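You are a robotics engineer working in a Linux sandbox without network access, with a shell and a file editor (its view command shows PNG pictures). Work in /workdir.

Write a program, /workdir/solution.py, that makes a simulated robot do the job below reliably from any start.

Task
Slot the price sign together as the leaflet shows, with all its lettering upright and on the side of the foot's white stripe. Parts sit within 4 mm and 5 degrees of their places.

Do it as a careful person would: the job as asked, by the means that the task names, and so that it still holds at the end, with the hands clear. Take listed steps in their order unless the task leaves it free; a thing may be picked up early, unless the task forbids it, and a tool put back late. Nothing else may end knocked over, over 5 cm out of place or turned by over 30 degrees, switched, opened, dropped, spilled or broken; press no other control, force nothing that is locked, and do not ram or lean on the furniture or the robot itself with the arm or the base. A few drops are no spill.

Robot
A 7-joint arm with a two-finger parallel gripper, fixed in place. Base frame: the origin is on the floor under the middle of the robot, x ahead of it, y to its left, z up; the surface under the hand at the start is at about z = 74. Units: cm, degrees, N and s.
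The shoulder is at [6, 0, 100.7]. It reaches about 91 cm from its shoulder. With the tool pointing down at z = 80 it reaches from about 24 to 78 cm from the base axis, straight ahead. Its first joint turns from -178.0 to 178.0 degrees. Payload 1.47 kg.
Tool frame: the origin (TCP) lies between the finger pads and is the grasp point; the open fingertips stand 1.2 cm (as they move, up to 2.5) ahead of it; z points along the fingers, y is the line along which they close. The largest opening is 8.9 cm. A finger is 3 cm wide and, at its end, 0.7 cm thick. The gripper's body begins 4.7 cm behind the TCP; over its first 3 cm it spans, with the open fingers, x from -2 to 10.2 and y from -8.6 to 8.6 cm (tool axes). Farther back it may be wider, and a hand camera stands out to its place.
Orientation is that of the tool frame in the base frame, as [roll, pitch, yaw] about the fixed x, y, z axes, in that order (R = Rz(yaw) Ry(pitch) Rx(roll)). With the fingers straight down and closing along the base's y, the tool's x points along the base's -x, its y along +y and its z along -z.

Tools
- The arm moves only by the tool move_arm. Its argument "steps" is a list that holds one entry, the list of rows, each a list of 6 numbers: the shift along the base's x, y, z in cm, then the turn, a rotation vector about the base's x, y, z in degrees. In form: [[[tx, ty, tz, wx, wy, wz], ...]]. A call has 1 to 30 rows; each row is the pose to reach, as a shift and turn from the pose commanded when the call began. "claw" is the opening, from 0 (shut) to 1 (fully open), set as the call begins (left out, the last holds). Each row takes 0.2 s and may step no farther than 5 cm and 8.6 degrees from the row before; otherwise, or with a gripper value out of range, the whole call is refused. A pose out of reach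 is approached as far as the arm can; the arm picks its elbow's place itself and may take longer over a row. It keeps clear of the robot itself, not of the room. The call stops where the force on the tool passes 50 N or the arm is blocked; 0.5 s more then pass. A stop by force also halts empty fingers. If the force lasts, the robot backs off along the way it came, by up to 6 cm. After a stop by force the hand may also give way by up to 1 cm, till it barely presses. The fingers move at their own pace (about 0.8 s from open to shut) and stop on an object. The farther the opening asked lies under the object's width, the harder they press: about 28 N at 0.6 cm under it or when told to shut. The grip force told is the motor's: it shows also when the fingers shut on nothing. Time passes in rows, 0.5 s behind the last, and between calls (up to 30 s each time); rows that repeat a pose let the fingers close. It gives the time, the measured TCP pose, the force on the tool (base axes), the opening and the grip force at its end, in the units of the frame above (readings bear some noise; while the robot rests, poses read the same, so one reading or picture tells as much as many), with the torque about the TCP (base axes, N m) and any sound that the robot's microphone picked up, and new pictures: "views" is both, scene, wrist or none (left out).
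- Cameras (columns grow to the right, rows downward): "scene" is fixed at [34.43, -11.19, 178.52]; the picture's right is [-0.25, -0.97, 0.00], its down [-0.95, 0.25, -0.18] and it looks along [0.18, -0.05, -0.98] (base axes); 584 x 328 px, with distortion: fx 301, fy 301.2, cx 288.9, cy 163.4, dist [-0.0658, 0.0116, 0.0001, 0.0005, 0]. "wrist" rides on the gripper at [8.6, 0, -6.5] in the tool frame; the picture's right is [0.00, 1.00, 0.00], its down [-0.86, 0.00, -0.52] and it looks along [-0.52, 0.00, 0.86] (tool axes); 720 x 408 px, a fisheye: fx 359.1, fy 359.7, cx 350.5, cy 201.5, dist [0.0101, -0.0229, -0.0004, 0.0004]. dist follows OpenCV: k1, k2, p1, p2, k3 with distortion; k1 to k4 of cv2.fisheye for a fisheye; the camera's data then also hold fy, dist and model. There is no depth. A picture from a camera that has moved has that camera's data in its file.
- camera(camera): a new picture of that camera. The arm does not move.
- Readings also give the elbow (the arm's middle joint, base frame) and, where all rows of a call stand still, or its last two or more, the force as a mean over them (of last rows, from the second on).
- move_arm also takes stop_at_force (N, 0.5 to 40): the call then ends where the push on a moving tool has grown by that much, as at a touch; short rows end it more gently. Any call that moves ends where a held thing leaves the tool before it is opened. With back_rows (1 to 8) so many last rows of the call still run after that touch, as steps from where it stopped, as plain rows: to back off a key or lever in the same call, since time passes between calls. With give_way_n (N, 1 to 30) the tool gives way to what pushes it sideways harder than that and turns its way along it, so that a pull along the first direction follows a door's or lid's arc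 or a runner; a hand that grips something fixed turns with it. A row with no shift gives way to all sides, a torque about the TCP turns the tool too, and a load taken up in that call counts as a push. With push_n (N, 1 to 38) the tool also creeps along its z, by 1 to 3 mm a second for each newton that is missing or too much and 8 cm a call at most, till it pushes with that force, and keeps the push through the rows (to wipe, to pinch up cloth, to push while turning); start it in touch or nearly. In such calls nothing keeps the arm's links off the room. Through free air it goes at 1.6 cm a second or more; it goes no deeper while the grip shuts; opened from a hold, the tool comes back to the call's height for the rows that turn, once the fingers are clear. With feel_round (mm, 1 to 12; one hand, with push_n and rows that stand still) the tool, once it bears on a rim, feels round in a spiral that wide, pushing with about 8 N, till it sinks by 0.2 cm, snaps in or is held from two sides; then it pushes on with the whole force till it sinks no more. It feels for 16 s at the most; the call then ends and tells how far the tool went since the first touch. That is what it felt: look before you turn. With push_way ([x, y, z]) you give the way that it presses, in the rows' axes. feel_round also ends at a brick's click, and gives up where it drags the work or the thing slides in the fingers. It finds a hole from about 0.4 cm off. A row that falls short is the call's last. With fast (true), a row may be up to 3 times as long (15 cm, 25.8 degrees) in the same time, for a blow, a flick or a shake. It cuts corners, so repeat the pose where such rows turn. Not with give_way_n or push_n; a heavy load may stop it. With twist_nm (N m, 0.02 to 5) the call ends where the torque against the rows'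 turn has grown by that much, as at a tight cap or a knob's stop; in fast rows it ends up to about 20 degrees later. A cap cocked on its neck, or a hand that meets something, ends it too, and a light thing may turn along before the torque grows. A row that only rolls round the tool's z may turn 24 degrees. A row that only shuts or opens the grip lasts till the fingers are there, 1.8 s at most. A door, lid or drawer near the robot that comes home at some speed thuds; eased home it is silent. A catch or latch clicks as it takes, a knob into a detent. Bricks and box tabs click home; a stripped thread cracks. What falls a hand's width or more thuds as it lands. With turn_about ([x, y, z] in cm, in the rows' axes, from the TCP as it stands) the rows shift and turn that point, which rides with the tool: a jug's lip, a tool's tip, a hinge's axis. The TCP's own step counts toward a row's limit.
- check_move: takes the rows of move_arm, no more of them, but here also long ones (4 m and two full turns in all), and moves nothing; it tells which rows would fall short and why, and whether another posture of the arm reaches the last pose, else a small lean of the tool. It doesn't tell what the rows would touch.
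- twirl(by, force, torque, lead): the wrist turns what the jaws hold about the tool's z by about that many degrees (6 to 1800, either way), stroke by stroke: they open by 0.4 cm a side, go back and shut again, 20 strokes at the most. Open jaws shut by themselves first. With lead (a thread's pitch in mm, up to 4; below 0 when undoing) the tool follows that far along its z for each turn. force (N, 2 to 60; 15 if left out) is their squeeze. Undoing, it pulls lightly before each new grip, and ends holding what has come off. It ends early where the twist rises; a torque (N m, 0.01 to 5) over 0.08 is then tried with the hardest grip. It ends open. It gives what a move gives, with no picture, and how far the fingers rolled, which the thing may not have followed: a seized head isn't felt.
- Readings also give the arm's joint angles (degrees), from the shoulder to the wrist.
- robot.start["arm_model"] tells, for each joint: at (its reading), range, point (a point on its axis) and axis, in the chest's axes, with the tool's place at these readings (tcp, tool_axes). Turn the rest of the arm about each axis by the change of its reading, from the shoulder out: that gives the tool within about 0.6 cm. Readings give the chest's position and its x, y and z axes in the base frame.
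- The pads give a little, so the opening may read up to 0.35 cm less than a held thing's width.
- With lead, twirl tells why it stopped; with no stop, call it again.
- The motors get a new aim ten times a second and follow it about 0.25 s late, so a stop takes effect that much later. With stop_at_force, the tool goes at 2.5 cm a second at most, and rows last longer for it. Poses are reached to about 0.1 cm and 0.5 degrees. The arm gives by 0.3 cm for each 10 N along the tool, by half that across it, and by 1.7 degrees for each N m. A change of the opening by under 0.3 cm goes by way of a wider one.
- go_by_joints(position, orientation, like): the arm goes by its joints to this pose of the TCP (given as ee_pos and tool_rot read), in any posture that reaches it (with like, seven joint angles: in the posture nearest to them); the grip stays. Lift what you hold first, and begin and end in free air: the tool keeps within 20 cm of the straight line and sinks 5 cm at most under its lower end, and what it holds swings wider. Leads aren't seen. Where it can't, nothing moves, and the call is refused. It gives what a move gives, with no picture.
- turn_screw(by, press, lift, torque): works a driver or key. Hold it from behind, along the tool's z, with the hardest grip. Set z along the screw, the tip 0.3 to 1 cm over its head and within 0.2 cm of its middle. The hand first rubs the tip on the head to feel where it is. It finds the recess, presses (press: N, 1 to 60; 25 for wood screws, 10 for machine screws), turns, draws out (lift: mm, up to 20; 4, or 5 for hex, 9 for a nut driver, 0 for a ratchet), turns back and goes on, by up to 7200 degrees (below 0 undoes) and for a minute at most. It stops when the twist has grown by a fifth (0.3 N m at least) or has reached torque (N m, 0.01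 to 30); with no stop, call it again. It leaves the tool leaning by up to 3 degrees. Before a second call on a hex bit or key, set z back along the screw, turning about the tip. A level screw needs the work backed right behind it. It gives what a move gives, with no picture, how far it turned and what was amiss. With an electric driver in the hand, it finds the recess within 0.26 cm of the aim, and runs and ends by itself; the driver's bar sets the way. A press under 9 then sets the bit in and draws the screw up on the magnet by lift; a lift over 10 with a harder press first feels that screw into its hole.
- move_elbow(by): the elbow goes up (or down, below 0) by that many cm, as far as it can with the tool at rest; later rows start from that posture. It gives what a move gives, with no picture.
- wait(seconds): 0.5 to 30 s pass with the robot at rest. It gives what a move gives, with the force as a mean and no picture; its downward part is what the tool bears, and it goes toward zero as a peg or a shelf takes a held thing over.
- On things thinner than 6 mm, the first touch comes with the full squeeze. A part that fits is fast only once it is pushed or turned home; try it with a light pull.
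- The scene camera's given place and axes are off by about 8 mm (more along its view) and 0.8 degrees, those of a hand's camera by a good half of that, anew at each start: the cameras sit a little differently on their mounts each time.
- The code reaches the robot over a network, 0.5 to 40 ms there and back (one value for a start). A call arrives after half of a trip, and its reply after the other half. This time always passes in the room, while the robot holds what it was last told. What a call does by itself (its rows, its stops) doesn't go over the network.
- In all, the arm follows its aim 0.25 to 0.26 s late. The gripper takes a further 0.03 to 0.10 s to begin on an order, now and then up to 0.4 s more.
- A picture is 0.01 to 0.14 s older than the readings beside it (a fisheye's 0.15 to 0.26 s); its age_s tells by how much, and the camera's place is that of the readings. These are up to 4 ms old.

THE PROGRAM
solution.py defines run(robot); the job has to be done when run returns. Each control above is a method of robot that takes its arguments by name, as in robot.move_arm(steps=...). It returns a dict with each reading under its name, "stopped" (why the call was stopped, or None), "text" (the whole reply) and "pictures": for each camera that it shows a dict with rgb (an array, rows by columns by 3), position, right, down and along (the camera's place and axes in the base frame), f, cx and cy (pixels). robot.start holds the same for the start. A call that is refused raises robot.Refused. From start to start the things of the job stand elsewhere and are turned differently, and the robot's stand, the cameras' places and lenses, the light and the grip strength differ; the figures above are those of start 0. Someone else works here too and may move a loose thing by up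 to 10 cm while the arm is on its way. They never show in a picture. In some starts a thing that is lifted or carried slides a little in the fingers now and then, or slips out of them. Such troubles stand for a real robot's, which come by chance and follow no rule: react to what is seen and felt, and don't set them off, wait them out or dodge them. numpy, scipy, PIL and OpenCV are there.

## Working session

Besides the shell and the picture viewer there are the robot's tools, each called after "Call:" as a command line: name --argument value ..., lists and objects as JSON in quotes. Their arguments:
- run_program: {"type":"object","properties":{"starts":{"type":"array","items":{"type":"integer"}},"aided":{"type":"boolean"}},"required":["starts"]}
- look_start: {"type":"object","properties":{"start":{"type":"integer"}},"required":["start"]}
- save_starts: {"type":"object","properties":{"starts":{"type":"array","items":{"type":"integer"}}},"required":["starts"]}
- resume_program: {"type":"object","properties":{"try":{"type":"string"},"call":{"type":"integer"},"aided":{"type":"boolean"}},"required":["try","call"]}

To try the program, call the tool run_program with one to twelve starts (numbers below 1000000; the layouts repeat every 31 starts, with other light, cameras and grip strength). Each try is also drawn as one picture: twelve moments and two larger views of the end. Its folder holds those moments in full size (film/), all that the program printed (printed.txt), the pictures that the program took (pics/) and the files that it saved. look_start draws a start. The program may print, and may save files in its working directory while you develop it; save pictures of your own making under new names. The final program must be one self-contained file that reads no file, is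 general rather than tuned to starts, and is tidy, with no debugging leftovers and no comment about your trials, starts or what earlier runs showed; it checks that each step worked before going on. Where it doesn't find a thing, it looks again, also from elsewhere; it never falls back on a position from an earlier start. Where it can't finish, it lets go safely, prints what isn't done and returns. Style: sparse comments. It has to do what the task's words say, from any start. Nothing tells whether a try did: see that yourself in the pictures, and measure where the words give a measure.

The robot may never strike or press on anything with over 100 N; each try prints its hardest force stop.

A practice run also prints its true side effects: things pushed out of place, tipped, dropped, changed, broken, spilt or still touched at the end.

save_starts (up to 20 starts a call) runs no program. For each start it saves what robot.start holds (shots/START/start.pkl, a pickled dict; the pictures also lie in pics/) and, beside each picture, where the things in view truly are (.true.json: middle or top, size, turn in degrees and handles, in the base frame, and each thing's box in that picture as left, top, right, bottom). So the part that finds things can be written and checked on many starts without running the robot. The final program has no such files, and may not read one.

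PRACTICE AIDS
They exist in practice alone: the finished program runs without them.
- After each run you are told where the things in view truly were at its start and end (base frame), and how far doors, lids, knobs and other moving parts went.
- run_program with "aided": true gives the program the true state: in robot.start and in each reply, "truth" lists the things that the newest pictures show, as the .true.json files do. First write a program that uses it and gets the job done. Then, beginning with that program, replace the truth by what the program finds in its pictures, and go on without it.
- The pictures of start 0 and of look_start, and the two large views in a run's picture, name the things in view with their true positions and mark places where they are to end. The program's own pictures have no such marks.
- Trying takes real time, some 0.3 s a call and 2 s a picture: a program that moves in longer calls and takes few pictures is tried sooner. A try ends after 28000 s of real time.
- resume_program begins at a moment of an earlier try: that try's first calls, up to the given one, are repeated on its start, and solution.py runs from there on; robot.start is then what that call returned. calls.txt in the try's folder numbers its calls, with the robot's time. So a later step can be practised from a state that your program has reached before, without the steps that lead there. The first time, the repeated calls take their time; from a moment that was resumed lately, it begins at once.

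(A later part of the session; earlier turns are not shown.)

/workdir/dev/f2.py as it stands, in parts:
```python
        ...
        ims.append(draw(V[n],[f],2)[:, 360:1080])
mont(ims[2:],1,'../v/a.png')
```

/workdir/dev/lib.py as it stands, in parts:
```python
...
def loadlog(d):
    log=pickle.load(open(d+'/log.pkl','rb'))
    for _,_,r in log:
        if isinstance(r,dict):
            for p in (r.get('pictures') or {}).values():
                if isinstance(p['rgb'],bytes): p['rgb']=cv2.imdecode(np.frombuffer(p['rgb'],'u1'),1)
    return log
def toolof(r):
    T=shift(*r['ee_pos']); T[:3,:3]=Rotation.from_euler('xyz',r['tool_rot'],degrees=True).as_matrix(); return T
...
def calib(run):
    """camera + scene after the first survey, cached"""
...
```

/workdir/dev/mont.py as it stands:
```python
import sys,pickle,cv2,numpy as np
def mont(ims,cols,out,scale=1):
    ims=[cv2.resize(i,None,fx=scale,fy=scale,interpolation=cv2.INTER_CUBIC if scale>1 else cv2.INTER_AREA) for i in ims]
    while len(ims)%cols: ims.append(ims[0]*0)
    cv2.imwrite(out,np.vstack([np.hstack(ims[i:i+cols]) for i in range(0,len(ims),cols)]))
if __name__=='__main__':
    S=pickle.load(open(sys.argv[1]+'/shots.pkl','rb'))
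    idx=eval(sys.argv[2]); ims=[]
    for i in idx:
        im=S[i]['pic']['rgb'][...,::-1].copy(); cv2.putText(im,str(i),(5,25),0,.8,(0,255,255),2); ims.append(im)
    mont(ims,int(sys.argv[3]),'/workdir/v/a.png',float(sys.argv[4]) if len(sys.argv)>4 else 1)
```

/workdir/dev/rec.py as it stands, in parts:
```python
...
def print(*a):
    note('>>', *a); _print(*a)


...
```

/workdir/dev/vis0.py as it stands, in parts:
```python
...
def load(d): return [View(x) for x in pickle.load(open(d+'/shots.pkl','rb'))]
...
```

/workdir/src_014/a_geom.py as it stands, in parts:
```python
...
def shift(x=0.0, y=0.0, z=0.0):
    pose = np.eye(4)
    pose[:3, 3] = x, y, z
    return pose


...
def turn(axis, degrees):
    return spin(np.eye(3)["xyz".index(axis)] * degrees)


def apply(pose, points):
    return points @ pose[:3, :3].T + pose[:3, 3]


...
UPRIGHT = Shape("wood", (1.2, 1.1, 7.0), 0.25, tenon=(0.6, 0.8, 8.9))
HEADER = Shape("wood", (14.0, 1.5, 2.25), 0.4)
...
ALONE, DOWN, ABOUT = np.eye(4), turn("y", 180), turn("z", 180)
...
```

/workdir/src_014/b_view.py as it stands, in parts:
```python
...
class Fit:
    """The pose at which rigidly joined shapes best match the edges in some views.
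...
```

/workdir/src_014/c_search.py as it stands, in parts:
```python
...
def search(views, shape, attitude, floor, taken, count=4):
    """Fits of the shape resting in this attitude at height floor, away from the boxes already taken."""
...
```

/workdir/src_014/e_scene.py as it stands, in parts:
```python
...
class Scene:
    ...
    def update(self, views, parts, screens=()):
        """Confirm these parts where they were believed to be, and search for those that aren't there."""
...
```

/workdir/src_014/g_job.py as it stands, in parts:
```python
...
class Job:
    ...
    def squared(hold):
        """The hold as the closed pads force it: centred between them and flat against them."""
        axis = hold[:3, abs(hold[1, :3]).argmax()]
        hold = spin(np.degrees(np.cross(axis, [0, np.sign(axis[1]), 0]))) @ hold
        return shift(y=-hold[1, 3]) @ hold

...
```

View /workdir/runs/015_start8/film.png

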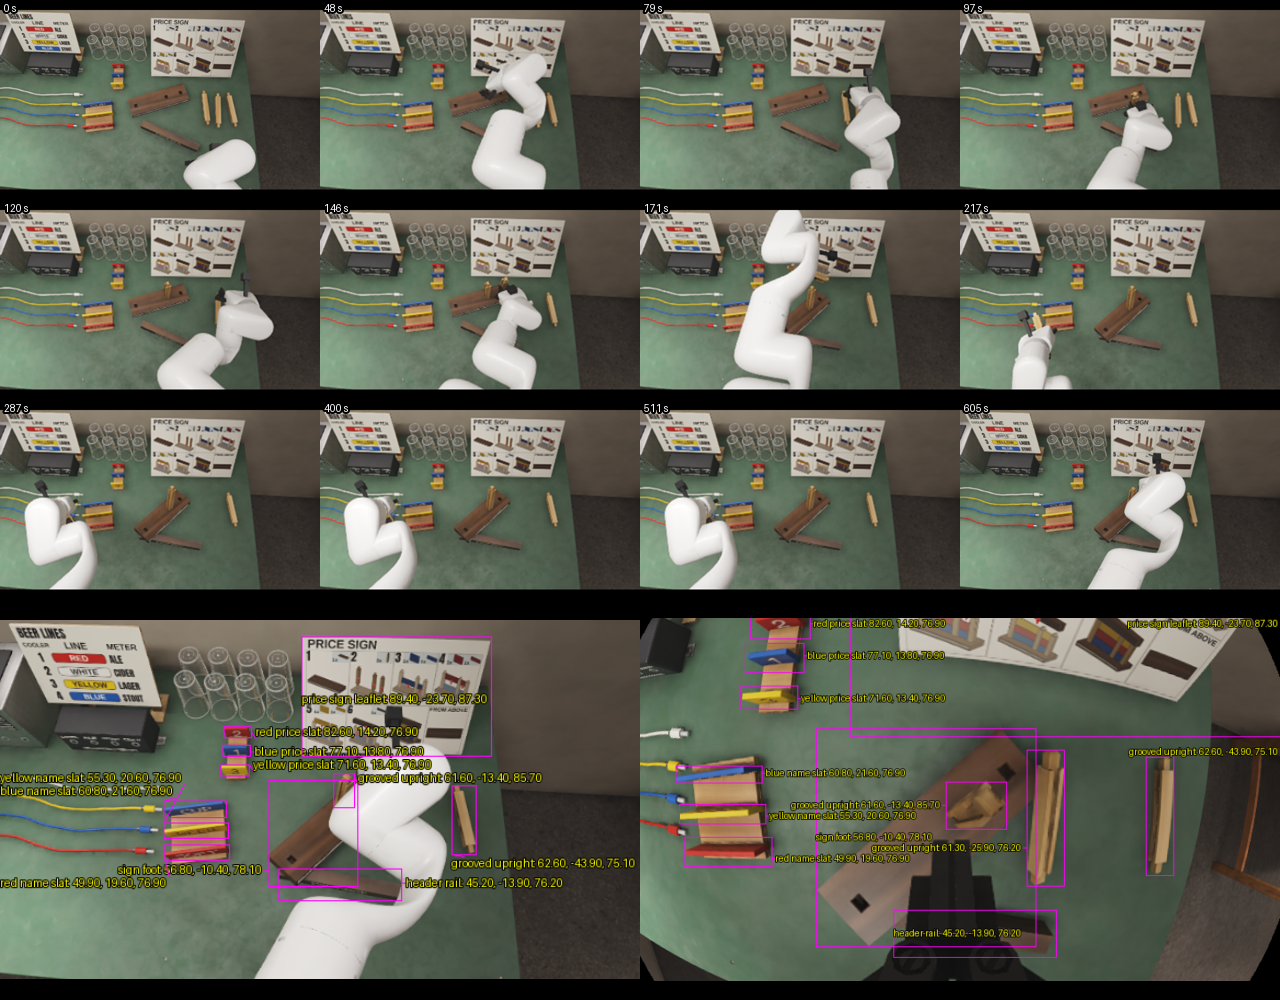

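```bash
cd /workdir/runs; grep -v "^survey\|^mount" 015_start8/trace.txt | sed -n 111,135p | cut -c1-190; echo; grep -v "^survey\|^mount" 015_start3/trace.txt | tail -n 36 | cut -c1-190; echo;  grep -v "^survey\|^mount" 015_start9/trace.txt | sed -n 30,90p | cut -c1-190
```

```text
   #78 163.1 move [66.29, -19.26, 87.59] [179.4, 50.3, -159.8] [-24, 24, 0, 111, 84, 33, 64] F [-0.7, 1.8, -4.6] w 2.37   
   #79 164.8 move [59.44, -21.95, 89.51] [179.9, 48.1, -160.0] [-27, 14, -3, 122, 79, 36, 65] F [0.96, 0.6, -4.56] w 2.45 PIC  
held upright [-0.12 -0.04 -0.3   0.15 -2.04 -0.16] 104 0.39 1.00 px 8.4
sign [ 0.45 -0.1  -0.   -0.   -0.    3.98] 318 0.29 0.94
   #80 167.8 move [59.38, -21.98, 105.81] [-179.2, 47.7, -158.6] [-26, 0, -6, 115, 55, 46, 92] F [0.7, 1.1, -6.0] w 2.45   
   #81 169.9 go_b [65.22, -11.55, 105.56] [179.8, -15.1, -89.9] [0, 24, -8, 71, -11, 82, 84] F [0.2, -0.1, -1.0] w 2.41   
   #82 171.0 move [65.19, -11.45, 105.52] [179.9, -15.8, -89.9] [1, 24, -8, 71, -12, 82, 85] F [0.18, 0.02, -0.58] w 2.41 PIC  
   #83 176.7 go_b [55.93, 14.01, 107.98] [179.8, -31.2, 0.2] [15, -13, 3, 124, -13, 40, 26] F [-0.5, -0.2, 0.0] w 2.41   
   #84 177.8 move [55.94, 14.01, 107.96] [179.8, -31.2, 0.0] [14, -13, 3, 124, -13, 40, 26] F [-0.09, -0.13, -0.53] w 2.41 PIC  
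   #85 180.2 go_b [54.0, -34.04, 108.0] [180.0, -30.9, -0.2] [-32, 3, -9, 103, 26, 51, -54] F [0.0, 0.2, -0.7] w 2.41   
   #86 181.4 move [54.0, -33.94, 108.02] [-180.0, -31.0, -0.2] [-32, 3, -9, 103, 26, 51, -54] F [-0.02, -0.33, -0.49] w 2.41 PIC  
   #87 184.4 go_b [55.04, -27.41, 104.59] [-180.0, 0.0, -89.8] [-20, 17, -10, 82, 3, 80, 58] F [-0.1, -0.7, -0.9] w 2.41   
   #88 185.6 move [55.04, -27.39, 104.59] [-180.0, -0.1, -89.7] [-20, 17, -10, 82, 3, 80, 58] F [0.03, -0.09, -0.56] w 2.41 PIC  
   #89 188.9 go_b [47.08, 1.92, 104.63] [179.9, -0.2, 70.1] [3, -13, -1, 118, 0, 75, -67] F [-0.3, -0.2, -0.7] w 2.41   
   #90 190.1 move [47.07, 1.92, 104.6] [179.9, -0.2, 70.0] [3, -13, -1, 118, 0, 75, -67] F [-0.07, 0.16, -0.28] w 2.41 PIC  
   #91 216.8 go_b [41.14, 18.33, 101.79] [-180.0, -35.0, 30.1] [14, -40, 12, 156, 20, 29, -18] F [0.0, -0.4, 0.1] w 2.41   
   #92 217.9 move [41.14, 18.35, 101.65] [179.9, -34.9, 30.2] [14, -40, 13, 156, 20, 29, -18] F [0.02, 0.04, -0.41] w 2.41 PIC  
   #93 220.2 go_b [60.02, -9.84, 102.09] [-179.9, -31.0, -0.1] [-7, -5, -4, 126, 11, 29, -20] F [0.6, 0.6, -0.5] w 2.41   
   #94 222.1 move [59.92, -9.97, 102.04] [-179.8, -31.0, -0.1] [-7, -5, -4, 126, 11, 29, -20] F [0.1, 0.14, -0.5] w 2.41 PIC  
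   #95 224.5 go_b [39.55, -37.76, 101.78] [179.8, -34.9, -40.0] [-47, -15, -2, 138, 11, 22, -18] F [0.5, 0.2, -1.1] w 2.41   
   #96 226.4 move [39.46, -37.85, 101.78] [179.8, -34.9, -40.0] [-46, -14, -2, 138, 11, 22, -18] F [-0.06, -0.35, -0.53] w 2.41 PIC  
   #97 229.2 go_b [38.02, -2.49, 104.97] [-179.9, -19.9, -69.9] [1, -36, 5, 138, -16, 73, 80] F [0.5, 0.8, -0.5] w 2.41   
   #98 230.3 move [38.02, -2.49, 104.95] [-179.8, -19.8, -69.9] [1, -36, 5, 138, -16, 73, 80] F [0.02, -0.11, -0.43] w 2.41 PIC  
   #99 253.1 go_b [56.02, 3.99, 114.05] [179.9, -31.0, -90.1] [15, 11, 4, 77, -30, 100, 107] F [-0.6, -0.1, 0.2] w 2.41   
   #100 254.2 move [55.98, 3.97, 114.0] [179.9, -31.0, -90.1] [15, 11, 4, 77, -30, 100, 107] F [-0.03, 0.0, -0.31] w 2.41 PIC  

   #72 160.6 move [52.57, -54.63, 80.91] [180.0, -45.0, -5.8] [-65, 47, 13, 87, 57, 29, -100] F [0.0, 0.1, 0.3] w 4.85   
   #73 161.5 move [52.47, -54.55, 81.12] [180.0, -45.0, -5.9] [-65, 46, 13, 87, 57, 29, -100] F [-0.6, 0.5, -0.5] w 4.85   
   #74 163.6 move [52.71, -54.66, 77.09] [180.0, -45.0, -5.9] [-65, 52, 15, 85, 59, 27, -103] F [0.1, -0.5, 0.8] w 4.85   
   #75 164.6 move [52.49, -54.65, 77.12] [180.0, -45.0, -5.8] [-66, 51, 15, 85, 59, 27, -104] F [-0.2, -1.5, -0.8] w 4.85   
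   #76 165.5 move [52.44, -54.52, 77.01] [180.0, -45.0, -5.8] [-66, 51, 15, 85, 59, 27, -104] F [0.1, 0.5, 0.5] w 4.85   
   #77 166.4 move [52.53, -54.58, 77.01] [180.0, -45.0, -5.8] [-66, 51, 15, 85, 59, 27, -104] F [0.1, 0.6, -0.3] w 4.85   
   #78 167.7 move [52.53, -54.59, 77.0] [180.0, -45.0, -5.8] [-66, 51, 15, 85, 59, 27, -104] F [-0.11, -0.07, 0.07] w 2.38 PIC  
held upright [ 0.02  0.03 -0.02  0.09  0.06 -0.11] 90 0.92 1.00 px 1.3
   #79 168.7 move [52.47, -54.52, 78.59] [180.0, -45.0, -5.9] [-66, 49, 14, 86, 58, 27, -102] F [0.1, -0.4, -0.4] w 2.38   
   #80 170.7 move [52.58, -54.55, 98.97] [180.0, -45.0, -5.8] [-62, 31, 7, 84, 46, 43, -80] F [0.5, -0.3, 0.2] w 2.38   
>> Trouble: a pose is out of reach 170.7
   #81 171.7 move [52.57, -54.56, 98.93] [180.0, -45.0, -5.9] [-62, 31, 7, 84, 46, 43, -80] F [0.17, -0.02, -0.55] w 2.38   
   #82 174.6 go_b [55.93, 13.96, 108.04] [179.9, -31.1, 0.1] [15, -13, 3, 124, -13, 40, 26] F [0.6, 0.0, -0.4] w 2.38   
   #83 175.7 move [55.94, 13.95, 108.02] [179.9, -31.2, 0.1] [15, -13, 3, 124, -13, 40, 26] F [0.14, -0.01, -0.39] w 2.38 PIC  
   #84 178.1 go_b [53.95, -34.01, 108.0] [179.8, -31.0, 0.0] [-32, 3, -9, 104, 26, 51, -54] F [0.9, 0.3, -1.1] w 2.38   
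   #85 179.2 move [53.96, -34.0, 107.97] [179.8, -31.0, 0.0] [-32, 3, -9, 104, 26, 51, -54] F [0.02, 0.09, -0.68] w 2.38 PIC  
   #86 182.3 go_b [55.0, -27.39, 104.5] [179.7, -0.1, -90.0] [-23, 17, -7, 82, 1, 80, 59] F [0.4, 0.1, -0.5] w 2.38   
   #87 183.4 move [54.99, -27.4, 104.53] [179.8, -0.1, -90.0] [-23, 17, -7, 82, 2, 80, 59] F [-0.03, 0.05, -0.57] w 2.38 PIC  
   #88 186.7 go_b [47.01, 1.95, 104.5] [-179.9, -0.2, 70.1] [3, -13, 0, 118, 0, 75, -67] F [0.0, 0.0, -0.3] w 2.38   
   #89 187.8 move [47.04, 1.92, 104.52] [-179.9, -0.2, 70.0] [3, -13, 0, 118, 0, 75, -67] F [-0.04, -0.13, -0.58] w 2.38 PIC  
>> Trouble: a pose is out of reach 187.8
   #90 193.0 move [47.03, 1.92, 104.52] [-179.9, -0.2, 70.0] [3, -13, 0, 118, 0, 75, -67] F [-0.03, 0.09, -0.71] w 2.38   
   #91 195.6 go_b [55.94, 13.98, 107.97] [179.8, -31.0, 0.4] [12, -13, 5, 124, -12, 40, 25] F [0.1, 0.0, -0.1] w 2.38   
   #92 196.7 move [56.08, 13.95, 107.94] [179.8, -30.9, -0.1] [12, -13, 5, 123, -12, 40, 25] F [-0.13, 0.06, -0.54] w 2.38 PIC  
   #93 199.9 go_b [53.97, -33.87, 108.03] [-179.9, -30.9, -0.2] [-32, 3, -8, 103, 26, 51, -54] F [-0.4, -0.6, -1.1] w 2.38   
   #94 201.8 move [53.91, -34.01, 108.02] [-179.9, -30.9, -0.2] [-32, 3, -9, 103, 26, 51, -54] F [0.06, 0.2, -0.53] w 2.38 PIC  
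   #95 204.8 go_b [55.0, -27.43, 104.52] [179.8, 0.1, -90.0] [-20, 17, -10, 82, 3, 80, 58] F [-0.4, -0.2, -1.1] w 2.38   
   #96 206.0 move [55.02, -27.43, 104.56] [179.8, 0.1, -89.9] [-20, 17, -10, 82, 3, 80, 58] F [0.2, 0.22, -0.62] w 2.38 PIC  
   #97 209.3 go_b [47.03, 1.95, 104.57] [-180.0, 0.0, 69.9] [3, -13, 0, 118, 0, 75, -67] F [-0.1, 0.0, -0.2] w 2.38   
   #98 210.4 move [47.02, 1.96, 104.55] [-180.0, 0.0, 69.9] [3, -13, 0, 118, 0, 75, -67] F [0.27, 0.02, -0.52] w 2.38 PIC  
>> Trouble: a pose is out of reach 210.4
   #99 215.9 move [47.03, 1.96, 104.55] [-180.0, 0.0, 69.9] [3, -13, 0, 118, 0, 75, -67] F [0.01, 0.11, -0.24] w 2.38   
   #100 218.5 go_b [55.96, 13.98, 108.02] [-179.9, -30.8, 0.0] [14, -13, 3, 123, -12, 40, 25] F [-1.0, -0.1, -0.6] w 2.38   
   #101 219.7 move [55.96, 13.98, 108.0] [-179.9, -30.7, 0.1] [14, -13, 3, 123, -12, 40, 25] F [-0.15, -0.04, -0.17] w 2.38 PIC  
   #102 221.7 go_b [58.53, -20.72, 107.47] [-179.5, -30.9, -2.6] [-25, -3, 0, 114, 17, 41, -32] F [-2.2, -4.3, 0.0] w 0.0  the held thing left the tool; the commanded pose is now the measure
>> Trouble: the arm was stopped: the held thing left the tool; the commanded pose is now the measured one 221.7

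held upright [-0.04  0.03  0.06  0.14  0.7  -0.15] 89 1.00 1.00 px 1.6
   #27 89.0 move [50.91, -37.87, 78.56] [-179.9, -45.0, 7.2] [-62, 31, 16, 115, 76, 29, -125] F [-0.8, 0.2, -0.4] w 2.4   
   #28 90.8 move [50.85, -37.85, 99.03] [-179.8, -44.9, 7.1] [-60, 8, 10, 114, 55, 44, -94] F [0.1, 0.8, -0.5] w 2.4   
   #29 96.9 go_b [55.68, -20.44, 105.69] [-179.9, 45.0, 169.0] [-83, -23, 55, 131, 64, 30, 120] F [0.2, 0.1, -0.1] w 2.4   
   #30 98.9 move [55.63, -20.44, 89.32] [179.7, 45.1, 169.0] [-61, 11, 44, 126, 124, -1, 46] F [-0.12, 0.18, -0.89] w 2.4 PIC  
held upright [ 0.12  0.02  0.21 -0.06 -2.82  0.07] 92 0.86 1.00 px 1.9
sign [ 0.12 -0.07  0.    0.   -0.   -0.08] 165 0.96 0.95
   #31 100.0 move [63.46, -22.07, 87.13] [179.7, 45.2, 169.0] [-43, 26, 29, 106, 128, -6, 38] F [-0.4, -0.3, 0.3] w 2.4   
   #32 100.9 move [63.53, -21.94, 87.0] [179.7, 45.1, 169.0] [-42, 26, 28, 106, 129, -6, 38] F [0.4, -0.1, -0.5] w 2.4   
   #33 102.4 move [63.62, -21.9, 86.46] [180.0, 45.0, 169.1] [-39, 27, 25, 106, 130, -5, 37] F [-0.6, -0.4, 0.1] w 2.4  stopped in row 5: the force on the tool changed by as much as was aske
lower [0.06 0.04 1.89] [-0.6 -0.4  0.1] True
   #34 103.7 move [63.58, -21.89, 86.43] [-179.9, 45.3, 169.2] [-38, 26, 24, 107, 130, -4, 37] F [-1.17, -0.18, 3.72] w 2.4   
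  push [-1.17 -0.18  3.72]
   #35 104.6 move [63.53, -21.89, 86.39] [-179.8, 45.2, 169.2] [-38, 26, 24, 107, 131, -4, 37] F [-0.5, -1.1, 1.4] w 2.4   
   #36 105.6 move [63.52, -21.94, 86.34] [-179.9, 45.0, 169.2] [-39, 26, 25, 106, 130, -5, 38] F [-0.6, 0.4, 1.1] w 2.4  stopped in row 1: the force on the tool changed by as much as was ask
lower [-0.04 -0.01  1.77] [-0.6  0.4  1.1] True
   #37 106.7 move [63.6, -21.96, 86.0] [-179.7, 45.0, 169.3] [-37, 27, 23, 106, 130, -4, 37] F [0.23, -1.53, -0.88] w 2.4 PIC  
  push [ 0.23 -1.53 -0.88]
   #38 107.6 move [63.51, -21.98, 86.24] [-180.0, 45.1, 169.1] [-39, 27, 25, 107, 130, -5, 38] F [-0.8, 0.8, -0.5] w 2.4   
held upright [-0.01  0.06  0.28 -0.12  1.48  0.1 ] 84 0.95 1.00 px 3.3
   #39 108.6 move [63.54, -21.97, 85.23] [-180.0, 45.1, 169.1] [-35, 27, 20, 107, 131, -3, 37] F [-0.8, 0.4, -1.4] w 2.4   
lower [-0.   -0.03  0.66] [-0.8  0.4 -1.4] False
   #40 109.8 move [63.54, -22.02, 84.87] [-180.0, 45.1, 169.1] [-34, 27, 19, 107, 132, -2, 36] F [-0.1, -0.5, 0.2] w 2.4  stopped in row 3: the force on the tool changed by as much as was as
lower [-0.   -0.08  0.3 ] [-0.1 -0.5  0.2] True
   #41 111.1 move [63.54, -22.0, 84.86] [-179.9, 45.2, 169.2] [-34, 27, 19, 107, 132, -2, 36] F [-2.22, -0.09, 4.71] w 2.4   
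  push [-2.22 -0.09  4.71]
   #42 112.0 move [63.51, -21.98, 84.86] [-179.9, 45.3, 169.1] [-33, 27, 18, 107, 133, -2, 36] F [1.1, -0.7, 1.7] w 2.4   
   #43 113.0 move [63.5, -21.98, 84.86] [180.0, 45.2, 169.1] [-34, 27, 19, 107, 132, -2, 36] F [-0.3, -1.3, 0.0] w 2.4  stopped in row 3: the force on the tool changed by as much as was aske
lower [-0.02 -0.04  0.29] [-0.3 -1.3  0. ] True
   #44 114.3 move [63.5, -21.98, 84.86] [180.0, 45.3, 169.1] [-34, 27, 18, 107, 132, -2, 36] F [-2.1, 0.43, 5.45] w 2.4   
  push [-2.1   0.43  5.45]
   #45 115.2 move [63.47, -22.0, 84.84] [179.9, 45.5, 169.1] [-33, 27, 18, 107, 133, -1, 36] F [1.3, -0.7, 2.9] w 2.4   
   #46 116.3 move [63.43, -22.0, 84.84] [180.0, 45.7, 169.1] [-33, 27, 17, 108, 133, -1, 36] F [-0.3, 0.0, 0.4] w 2.4  stopped in row 3: the force on the tool changed by as much as was asked
lower [-0.01 -0.08  0.29] [-0.3  0.   0.4] True
   #47 117.6 move [63.47, -21.98, 84.85] [-179.9, 45.4, 169.3] [-33, 27, 18, 107, 132, -1, 36] F [0.11, -0.49, 4.1] w 2.4   
  push [ 0.11 -0.49  4.1 ]
   #48 118.5 move [63.44, -22.0, 84.85] [180.0, 45.4, 169.2] [-33, 27, 18, 107, 132, -1, 36] F [2.9, -0.8, 0.3] w 2.4   
   #49 119.4 move [63.41, -21.97, 88.25] [-179.8, 44.9, 169.3] [-46, 26, 34, 107, 124, -9, 42] F [0.5, 0.5, -0.6] w 2.4   
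   #50 121.0 move [55.6, -20.47, 89.51] [179.7, 44.5, 169.0] [-67, 12, 52, 125, 125, -4, 43] F [-0.87, 0.2, -0.45] w 2.4 PIC  
held upright [ 1.18  0.02  0.32 -0.65 -8.47  0.54] 103 0.60 1.00 px 20.2
SLID (np.float64(1.2253275261960845), np.float64(8.513448202556598))
sign [ 0.12 -0.07  0.    0.   -0.   -0.26] 162 0.95 0.96
   #51 122.6 move [64.72, -21.93, 88.41] [-178.7, 35.7, 169.5] [-55, 43, 55, 90, 120, -34, 33] F [0.0, 0.4, -0.1] w 2.4   
   #52 123.5 move [64.36, -22.22, 88.27] [-179.1, 36.6, 169.7] [-56, 42, 55, 92, 120, -32, 33] F [0.2, 0.6, -1.1] w 2.4   
   #53 124.4 move [64.53, -22.26, 88.27] [-179.1, 36.6, 169.7] [-56, 42, 55, 91, 120, -32, 33] F [-0.1, 0.3, -0.9] w 2.4   
   #54 125.3 move [64.4, -22.24, 88.39] [-179.1, 36.6, 169.7] [-56, 42, 55, 92, 120, -32, 33] F [0.1, -0.3, -0.8] w 2.4   
   #55 126.2 move [64.51, -22.12, 88.28] [-179.1, 36.6, 169.7] [-56, 42, 55, 92, 120, -32, 33] F [0.6, -0.7, -0.4] w 2.4   
   #56 127.9 move [64.45, -22.18, 87.01] [-179.1, 36.6, 169.8] [-55, 42, 53, 93, 119, -30, 35] F [0.7, 0.2, -0.9] w 2.4   
lower [-0.06  0.01  1.19] [ 0.7  0.2 -0.9] False
   #57 129.1 move [64.51, -22.17, 86.65] [-179.3, 36.9, 169.6] [-55, 42, 52, 93, 119, -29, 36] F [1.1, -0.2, -0.8] w 2.4  stopped in row 4: the force on the tool changed by as much as was as
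lower [0.06 0.04 0.83] [ 1.1 -0.2 -0.8] True
   #58 130.4 move [64.54, -22.14, 86.47] [-179.3, 36.9, 169.6] [-54, 42, 52, 94, 118, -29, 36] F [0.38, 0.37, -0.24] w 2.4   
  push [ 0.38  0.37 -0.24]
   #59 131.4 move [64.54, -22.16, 86.58] [-179.3, 36.9, 169.6] [-55, 42, 52, 93, 118, -29, 36] F [0.0, 0.3, -0.8] w 2.4   
   #60 132.7 move [64.56, -22.16, 86.2] [-179.3, 37.0, 169.6] [-54, 42, 51, 94, 118, -28, 37] F [1.1, -0.5, -0.5] w 2.4  stopped in row 4: the force on the tool changed by as much as was ask
lower [0.13 0.04 0.39] [ 1.1 -0.5 -0.5] True
   #61 133.8 move [64.57, -22.16, 86.19] [-179.3, 36.9, 169.6] [-54, 42, 51, 94, 118, -29, 36] F [-0.37, 0.23, 2.83] w 2.4 PIC  
  push [-0.37  0.23  2.83]
   #62 134.7 move [64.61, -22.13, 86.18] [-179.0, 36.7, 169.7] [-54, 42, 51, 93, 118, -29, 36] F [1.4, -0.2, 1.2] w 2.4   
held upright [-0.49 -0.01 -0.27 -0.04 -0.    0.01] 84 0.84 1.00 px 13.5
SLID (np.float64(0.5620439229892951), np.float64(0.04408737604047967))
```

```bash
cd /workdir/dev && cat > mv.py <<'EOF'
from lib import *
# things that truly moved on the table while not held
for d in sys.argv[1:]:
    L=pickle.load(open('../runs/'+d+'/log.pkl','rb')); known=[]; 
    for n,(name,kw,r) in enumerate(L):
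        if not(isinstance(r,dict) and r.get('truth') and r.get('pictures') and 'ee_pos' in r): continue
        T=toolof(r)
        for t in r['truth']:
            c=np.array(t['centre'])
            if c[2]>77.5 or (norm(c-T[:3,3])<5 and r['finger_force']>15): continue
            same=[k for k in known if k['name']==t['name']]
            if 'upright' in t['name']:
                if len(same)<3 and all(norm(k['c']-c)>1 for k in same): known.append(dict(name=t['name'],c=c,n=n,yaw=t['yaw'])); continue
            elif not same: known.append(dict(name=t['name'],c=c,n=n,yaw=t['yaw'])); continue
            k=min(same,key=lambda k:norm(k['c']-c))
            if norm(k['c']-c)>0.8: print(d,'#%d..%d'%(k['n'],n),r['clock'],t['name'],k['c'],'->',c,k['yaw'],t['yaw'],t['tilt'])
            k.update(c=c,n=n,yaw=t['yaw'])
EOF
OMP_NUM_THREADS=1 python3 mv.py $(ls ../runs | grep "^01[345]") | grep -v "plug\|cup" | cut -c1-170
```

```text
013_start2 #11..24 68.6 sign foot [ 70.8 -19.1  75.4] -> [ 67.5 -17.9  75.4] 89.0 89.0 0
013_start2 #53..59 128.6 grooved upright [ 56.3 -46.5  75.1] -> [ 48.4 -49.   75.1] -95.0 -96.0 90
013_start8 #183..213 367.4 red price slat [82.6 14.2 76.9] -> [49.7 19.4 76.9] -86.0 -79.0 0
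013_start8 #282..303 516.6 header rail [ 47.4 -13.7  76.2] -> [ 51.4 -39.9  75.5] -111.0 -17.0 90
014_start10 #45..58 145.4 grooved upright [ 60.9 -51.3  75.1] -> [ 58.9 -51.3  75.1] -88.0 -87.0 90
014_start10 #90..100 230.7 grooved upright [ 53.2 -57.4  75.1] -> [ 53.6 -56.6  75.1] -94.0 -102.0 90
014_start11 #93..105 213.2 grooved upright [ 66.8 -34.3  75.1] -> [ 67.8 -34.   75.1] -76.0 -77.0 90
014_start13 #48..62 152.4 grooved upright [ 52.6 -51.7  75.1] -> [ 52.9 -50.3  75.1] -83.0 -85.0 90
014_start4 #18..27 93.0 grooved upright [ 65.5 -27.2  75.1] -> [ 69.9 -29.8  75.1] -92.0 -93.0 90
014_start9 #65..106 231.3 grooved upright [ 55.5 -45.4  75.1] -> [ 55.4 -46.9  75.2] -97.0 -155.0 90
015_start8 #66..79 164.8 header rail [ 47.4 -13.7  76.2] -> [ 46.1 -14.1  76.2] -111.0 -104.0 0
015_start8 #79..82 171.0 header rail [ 46.1 -14.1  76.2] -> [ 45.2 -13.9  76.2] -104.0 -97.0 0
015_start9 #61..75 153.5 sign foot [ 66.1 -18.4  75.4] -> [ 58.2 -17.7  75.4] -101.0 -102.0 0
```

```bash
cd /workdir/runs && for s in 0 3 4 5 6 7 10 11 12 14; do echo "== $s"; grep -h "^inspect\|PIC\|FAULTS" 014_start$s/trace.txt | awk '/PIC/{n=$1; next} /FAULTS/{print "   FAULT"; next} {print n, $0}' | python3 -c "
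import sys,re,numpy as np
for l in sys.stdin:
    if 'FAULT' in l: print(l,end=''); continue
    v=np.array(re.search(r'\[(.*)\]',l).group(1).split(),float); s,m,t=map(float,l.split(']')[1].split())
    if np.linalg.norm(v[:3])>0.3 or np.linalg.norm(v[3:5])>3 or m<0.5 or t<0.55: print(l,end='')
" | head -14; done
```

```text
== 0
#213 inspect upright [ 0.02 -0.13  0.31 -0.27 -0.13  0.63] 208 0.53 1.00
#235 inspect upright [ 0.03 -0.16  0.28 -0.29 -0.29 -0.49] 189 0.60 1.00
#257 inspect upright [ 0.01 -0.13 -0.42 -0.1  -0.29  0.19] 121 0.82 1.00
#259 inspect upright [ 0.03 -0.07  0.48 -0.12 -0.39  0.23] 114 0.97 1.00
   FAULT
== 3
#85 inspect upright [-0.05 -0.37  0.49  1.34 -0.28 -0.61] 183 0.94 1.00
#118 inspect upright [-0.05 -0.39  0.52  1.38 -0.31 -0.69] 182 0.92 1.00
#146 inspect upright [-0.06 -0.38  0.51  1.35 -0.25 -0.89] 183 0.93 1.00
#172 inspect upright [-0.05 -0.33  0.49  1.39 -0.34 -0.28] 183 0.85 1.00
#203 inspect upright [-0.03 -0.34  0.46  1.2  -0.3  -0.6 ] 177 0.93 1.00
#226 inspect upright [ 0.04 -0.21  0.24  0.75  0.16  1.3 ] 209 0.83 1.00
#226 inspect upright [-0.06 -0.44  0.85  3.37 -0.86 -0.08] 185 0.55 1.00
#228 inspect upright [ 0.1  -0.12  0.41  0.54  0.22  0.06] 212 0.90 1.00
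   FAULT
#253 inspect upright [-0.07 -0.4   0.67  2.79 -0.71 -0.09] 183 0.57 1.00
#278 inspect upright [-0.05 -0.28  0.34  1.11 -0.23  0.52] 183 0.85 1.00
#301 inspect upright [ 0.06 -0.22 -0.88  0.11 -0.12  0.66] 121 0.97 1.00
#301 inspect upright [-0.03 -0.27  0.55 -0.13 -0.02 -0.26] 119 0.92 1.00
#303 inspect upright [ 0.08 -0.13  0.46  0.2   0.16  0.42] 119 0.94 1.00
== 4
#87 inspect upright [-0.02 -0.07  0.35 -0.91  0.45 -0.93] 196 0.60 1.00
#214 inspect upright [-0.09 -0.   -0.    0.4   0.48  0.25] 183 0.47 1.00
#214 inspect upright [-0.35 -0.06  0.07  0.61 -2.36  1.62] 209 0.90 1.00
#235 inspect upright [-0.06 -0.04 -0.06  0.41  0.45  0.6 ] 186 0.46 0.91
#235 inspect upright [-0.32 -0.14  0.07  0.59 -2.28  0.77] 189 0.93 1.00
#258 inspect upright [ 0.2  -0.01 -0.08  0.3  -1.05  0.31] 187 0.33 0.91
#258 inspect upright [-0.32 -0.12  0.05  0.61 -2.16  0.67] 189 0.68 1.00
   FAULT
== 5
#41 inspect upright [-0.05  0.06  0.43 -2.71 -1.69 -0.31] 241 0.92 1.00
#96 inspect upright [-0.02  0.06  0.34 -2.15 -1.36 -0.01] 241 0.91 1.00
#96 inspect upright [-0.07 -0.27 -0.23  0.28 -0.14 -0.54] 172 0.97 1.00
#98 inspect upright [-0.04  0.07  0.31 -0.78 -0.87  1.14] 242 0.93 1.00
   FAULT
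#237 inspect upright [-0.1   0.4   0.27  0.31  0.21  0.82] 178 0.96 1.00
   FAULT
== 6
#263 inspect upright [ 0.01 -0.2   0.5  -0.37 -0.04  0.35] 117 1.00 1.00
#265 inspect upright [-0.   -0.11  0.66  0.02  0.09  0.17] 111 1.00 1.00
   FAULT
== 7
#196 inspect upright [ 0.01 -0.09  0.3  -0.64 -0.09  0.47] 197 0.65 1.00
#299 inspect upright [-0.03 -0.25 -0.17 -0.68 -0.15  0.31] 112 0.99 1.00
   FAULT
== 10
#86 inspect upright [-0.01 -0.17  0.31  1.15 -0.03 -1.05] 183 0.85 1.00
#134 inspect upright [-0.02 -0.28  0.45  1.45 -0.15 -0.94] 182 0.88 1.00
#330 inspect upright [ 0.   -0.19  0.26  0.35  0.02 -0.1 ] 119 1.00 1.00
#330 inspect upright [ 0.04 -0.21  0.46 -0.6  -0.13  0.42] 119 1.00 1.00
#332 inspect upright [ 0.01 -0.08  0.41 -0.29  0.09  0.04] 111 1.00 1.00
#332 inspect upright [ 0.05 -0.09  0.6  -0.34 -0.09  0.26] 114 0.99 1.00
   FAULT
== 11
#53 inspect upright [ 0.03  0.23  0.38 -1.41  0.32 -2.52] 246 0.86 1.00
#55 inspect upright [ 0.04  0.07  0.31 -0.3   0.2  -0.28] 243 0.82 1.00
   FAULT
#89 inspect upright [ 0.02  0.17  0.31 -1.23  0.38 -2.61] 245 0.88 1.00
#89 inspect upright [-0.03  0.21  0.52  0.04  0.01  1.06] 183 0.36 1.00
#89 inspect upright [-0.03  0.21  0.52  0.05  0.02  1.06] 183 0.40 1.00
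#91 inspect upright [ 0.06  0.07  0.31 -0.29  0.26 -0.03] 243 0.79 1.00
#91 inspect upright [-0.01  0.1   0.29 -0.39 -0.01  0.28] 178 0.92 1.00
   FAULT
#148 inspect upright [ 0.03  0.19  0.3  -1.2   0.33 -2.83] 244 0.86 1.00
#150 inspect upright [ 0.06  0.09  0.33 -0.33  0.23 -0.26] 243 0.79 1.00
   FAULT
#175 inspect upright [ 0.03  0.2   0.34 -1.26  0.35 -3.03] 244 0.88 1.00
#177 inspect upright [ 0.08  0.09  0.35 -0.4   0.26 -0.03] 243 0.79 1.00
== 12
#117 inspect upright [ 0.02  0.21  0.28 -1.26  0.26 -0.7 ] 183 0.96 1.00
#137 inspect upright [ 0.02  0.25  0.34 -1.33  0.29 -0.7 ] 183 0.94 1.00
#162 inspect upright [ 0.03  0.32  0.32 -1.27  0.3  -0.16] 177 0.95 1.00
#213 inspect upright [-0.01  0.27  0.26 -1.86  0.31 -0.25] 177 0.70 1.00
#234 inspect upright [-0.02  0.24  0.26 -2.02  0.32 -0.14] 177 0.65 1.00
#309 inspect upright [ 0.01  0.26  0.5   0.47  0.04 -0.14] 119 1.00 1.00
#311 inspect upright [ 0.01  0.08  0.42 -0.23  0.09  0.  ] 113 1.00 1.00
   FAULT
== 14
#136 inspect upright [-0.22  0.19 -0.04 -0.92 -1.01  0.24] 207 0.37 0.99
#136 inspect upright [-0.22  0.19 -0.05 -0.91 -1.    0.24] 207 0.34 0.99
#160 inspect upright [-0.18  0.17  0.04 -0.81 -0.91  0.07] 180 0.43 1.00
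#180 inspect upright [-0.19  0.17 -0.02 -1.01 -1.09 -0.06] 187 0.36 1.00
#180 inspect upright [-0.19  0.17 -0.05 -0.98 -1.07 -0.07] 187 0.45 1.00
#200 inspect upright [ 0.09  0.29  0.24 -0.36  0.18 -1.12] 207 0.96 1.00
#269 inspect upright [-0.02  0.09  0.3  -0.21  0.19 -0.74] 119 0.74 1.00
#269 inspect upright [ 0.05  0.24  0.29  0.75 -0.18 -0.52] 119 0.97 1.00
```

```bash
cd /workdir/dev && cat > hs.py <<'EOF'
from lib import *
# dataset of in-hand looks: (run, name, first view, hold0, [(view, true delta)])
def episodes(run):
    cam,sc,V=calib(run); L=loadlog('../runs/'+run); out=[]; cur=None
    for n,(name,kw,r) in enumerate(L):
        if not(isinstance(r,dict) and 'ee_pos' in r): continue
        if not(r['finger_force']>15 and r['gripper_width']>0.5): cur=None; continue
        if n not in V: continue
        T=V[n].tool; t=min(r['truth'],key=lambda t:norm(np.array(t['centre'])-T[:3,3])); p=apply(inv(T),np.array(t['centre']))
        if norm(p)>6.5: continue
        if cur is None:
            P=shift(*t['centre'])@turn('z',t['yaw'])
            if 'upright' in t['name']: P=P@turn('x',90); shape=UPRIGHT
            elif 'header' in t['name']: shape=HEADER
            else: shape=[s for s in sc.slats if s.name==t['name']][0].shape
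            H=Job.squared(inv(T)@P)
            if abs(r['gripper_width']-2*shape.half[abs(H[1,:3]).argmax()])>0.12 or T[2,3]>82: cur=dict(looks=[],p=p); continue
            cur=dict(run=run,name=t['name'],shape=shape,first=V[n],hold=H,p=p,looks=[],boxes=[b for q in sc.rests.values() for b in q.boxes]); out.append(cur)
        else: cur['looks'].append((V[n],p-cur['p'],t['tilt'],r['tool_rot']))
    return out
EOF
cat > h3.py <<'EOF'
from hs import *
def see(shape,view,hold,boxes=()):
    best=None
    for reach,z in ((0,0),(0.5,0.3),(0.5,1.0),(0.5,1.7)):
        fit=Fit([(shape,ALONE)],view.tool@shift(z=z)@hold,[view],(0.3,0.15,0.5,0.3,0.2,0.3),reach,boxes,view.tool)
        best=fit if best is None or fit.match>best.match+0.1 else best
        if best.match>0.8: break
    return best
kinds=sys.argv[1].split(',')
for run in sys.argv[2:]:
    for e in episodes(run):
        if not any(k in e['name'] for k in kinds): continue
        f0=see(e['shape'],e['first'],e['hold'],e['boxes']); s0=inv(e['first'].tool)@f0.pose
        for v,d,tilt,rot in e['looks'][:4]:
            f=see(e['shape'],v,s0); s=inv(v.tool)@f.pose; est=s[:3,3]-s0[:3,3]; err=(est-d)[[0,2]]
            print(run[4:],v.n,e['name'][:12],'first %.2f'%f0.match,'true',d[[0,2]],'est',est[[0,2]],'m %.2f t %.2f'%(f.match,f.tint),'<<<' if norm(err)>0.25 else '')
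EOF
OMP_NUM_THREADS=1 python3 h3.py upright 015_start{3,9,10,11,13,8} & OMP_NUM_THREADS=1 python3 h3.py slat,header 014_start{0,3,4,5,6,7,10,11,12,14} > /tmp/h3.txt; wait; wc -l /tmp/h3.txt; grep "<<<\|m 0.[0-6]" /tmp/h3.txt
```

```text
start3 28 grooved upri first 0.94 true [0.14 0.2 ] est [0.11 0.23] m 0.95 t 1.00 
start3 55 grooved upri first 0.87 true [-0.04  0.29] est [-0.22  0.34] m 0.96 t 1.00 
start3 83 grooved upri first 0.94 true [0.06 0.03] est [-0.05 -0.08] m 0.87 t 0.94 
start3 85 grooved upri first 0.94 true [0.03 0.06] est [-0.05  0.01] m 0.86 t 0.89 
start3 87 grooved upri first 0.94 true [-0.    0.04] est [-0.12  0.15] m 0.99 t 1.00 
start3 89 grooved upri first 0.94 true [0.04 0.03] est [-0.15  0.04] m 0.91 t 0.98 
start9 30 grooved upri first 1.00 true [0.17 0.38] est [0.03 0.32] m 1.00 t 1.00 
start9 37 grooved upri first 1.00 true [0.2  0.31] est [0.05 0.28] m 0.88 t 1.00 
start9 50 grooved upri first 1.00 true [0.33 0.45] est [0.16 0.46] m 0.99 t 1.00 
start9 61 grooved upri first 1.00 true [0.32 0.49] est [0.11 0.53] m 0.69 t 1.00 
start10 27 grooved upri first 0.99 true [0.22 0.33] est [0.13 0.28] m 1.00 t 1.00 
start10 34 grooved upri first 0.99 true [0.27 0.36] est [0.11 0.31] m 1.00 t 1.00 
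start10 44 grooved upri first 0.99 true [0.26 0.26] est [0.18 0.25] m 1.00 t 1.00 
start10 50 grooved upri first 0.99 true [0.25 0.26] est [0.17 0.31] m 1.00 t 1.00 
start10 81 grooved upri first 0.96 true [-0.23  0.17] est [-0.21  0.17] m 1.00 t 1.00 
start10 116 grooved upri first 1.00 true [0.19 0.22] est [0.18 0.21] m 0.94 t 1.00 
start10 128 grooved upri first 1.00 true [0.35 0.32] est [0.24 0.37] m 0.69 t 1.00 
start11 43 grooved upri first 1.00 true [ 0.04 -0.06] est [-0.04  0.2 ] m 0.87 t 1.00 <<<
start11 73 grooved upri first 1.00 true [-0.01  0.02] est [-0.01  0.17] m 0.83 t 1.00 
start11 81 grooved upri first 1.00 true [-0.02  0.03] est [-0.06  0.18] m 0.67 t 1.00 
start11 103 grooved upri first 0.93 true [0.   0.07] est [-0.02  0.06] m 0.84 t 1.00 
start13 27 grooved upri first 0.97 true [0.3  0.46] est [0.15 0.44] m 1.00 t 1.00 
start13 35 grooved upri first 0.97 true [0.28 0.43] est [0.1  0.37] m 0.70 t 1.00 
start13 59 grooved upri first 1.00 true [-0.05  0.01] est [-0.19  0.04] m 1.00 t 1.00 
start13 84 grooved upri first 0.99 true [0.01 0.04] est [-0.17  0.08] m 1.00 t 1.00 
start8 31 grooved upri first 1.00 true [ 0.01 -0.02] est [-0.22  0.04] m 1.00 t 1.00 
start8 56 grooved upri first 0.93 true [-0.03  0.02] est [-0.24  0.08] m 1.00 t 1.00 
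start8 66 grooved upri first 0.93 true [0.2  0.19] est [-0.06  0.19] m 0.69 t 1.00 <<<
start8 79 grooved upri first 0.93 true [0.25 0.21] est [-0.07  0.25] m 0.70 t 1.00 <<<
start8 82 grooved upri first 0.93 true [0.18 0.39] est [0.04 0.45] m 1.00 t 1.00 
91 /tmp/h3.txt
start5 111 blue name sl first 1.00 true [0.05 0.89] est [0.03 0.39] m 0.98 t 1.00 <<<
start10 267 yellow name  first 1.00 true [-0.02  0.86] est [-0.29  1.11] m 0.51 t 0.91 <<<
start11 230 red name sla first 1.00 true [-0.01  0.25] est [-0.19  0.15] m 0.37 t 0.22 
start11 246 red name sla first 1.00 true [0.02 0.24] est [0.2  0.25] m 0.23 t 0.26 
start12 176 red price sl first 1.00 true [0.06 0.02] est [-0.22  0.08] m 1.00 t 0.79 <<<
start12 184 red price sl first 1.00 true [0.06 0.06] est [-0.2  -0.38] m 0.18 t 0.01 <<<
start12 254 header rail first 0.96 true [-0.29  0.49] est [0.   0.49] m 0.82 t 0.84 <<<
start12 256 header rail first 0.96 true [-0.31  0.48] est [0.   0.52] m 0.97 t 0.88 <<<
```

```bash
cd /workdir/dev && cat > z.py <<'EOF'
from lib import *
# z.py x0 y0 x1 y1 scale run:n ...
x0,y0,x1,y1,s=map(int,sys.argv[1:6]); ims=[]; C={}
for a in sys.argv[6:]:
    d,n=a.split(':'); L=C.setdefault(d,None) or loadlog('../runs/'+d); C[d]=L
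    im=cv2.resize(L[int(n)][2]['pictures']['wrist']['rgb'][y0:y1,x0:x1,::-1],None,fx=s,fy=s,interpolation=cv2.INTER_CUBIC); cv2.putText(im,n,(5,25),0,.8,(0,255,255),2); ims.append(im)
mont(ims,min(len(ims),max(1,1500//ims[0].shape[1])),'../v/a.png',1)
EOF
python3 z.py 305 30 395 170 4 015_start8:25 015_start8:31 015_start8:52 015_start8:56 015_start13:78 015_start13:84 015_start13:50 015_start13:59
```

```text
(no output)
```

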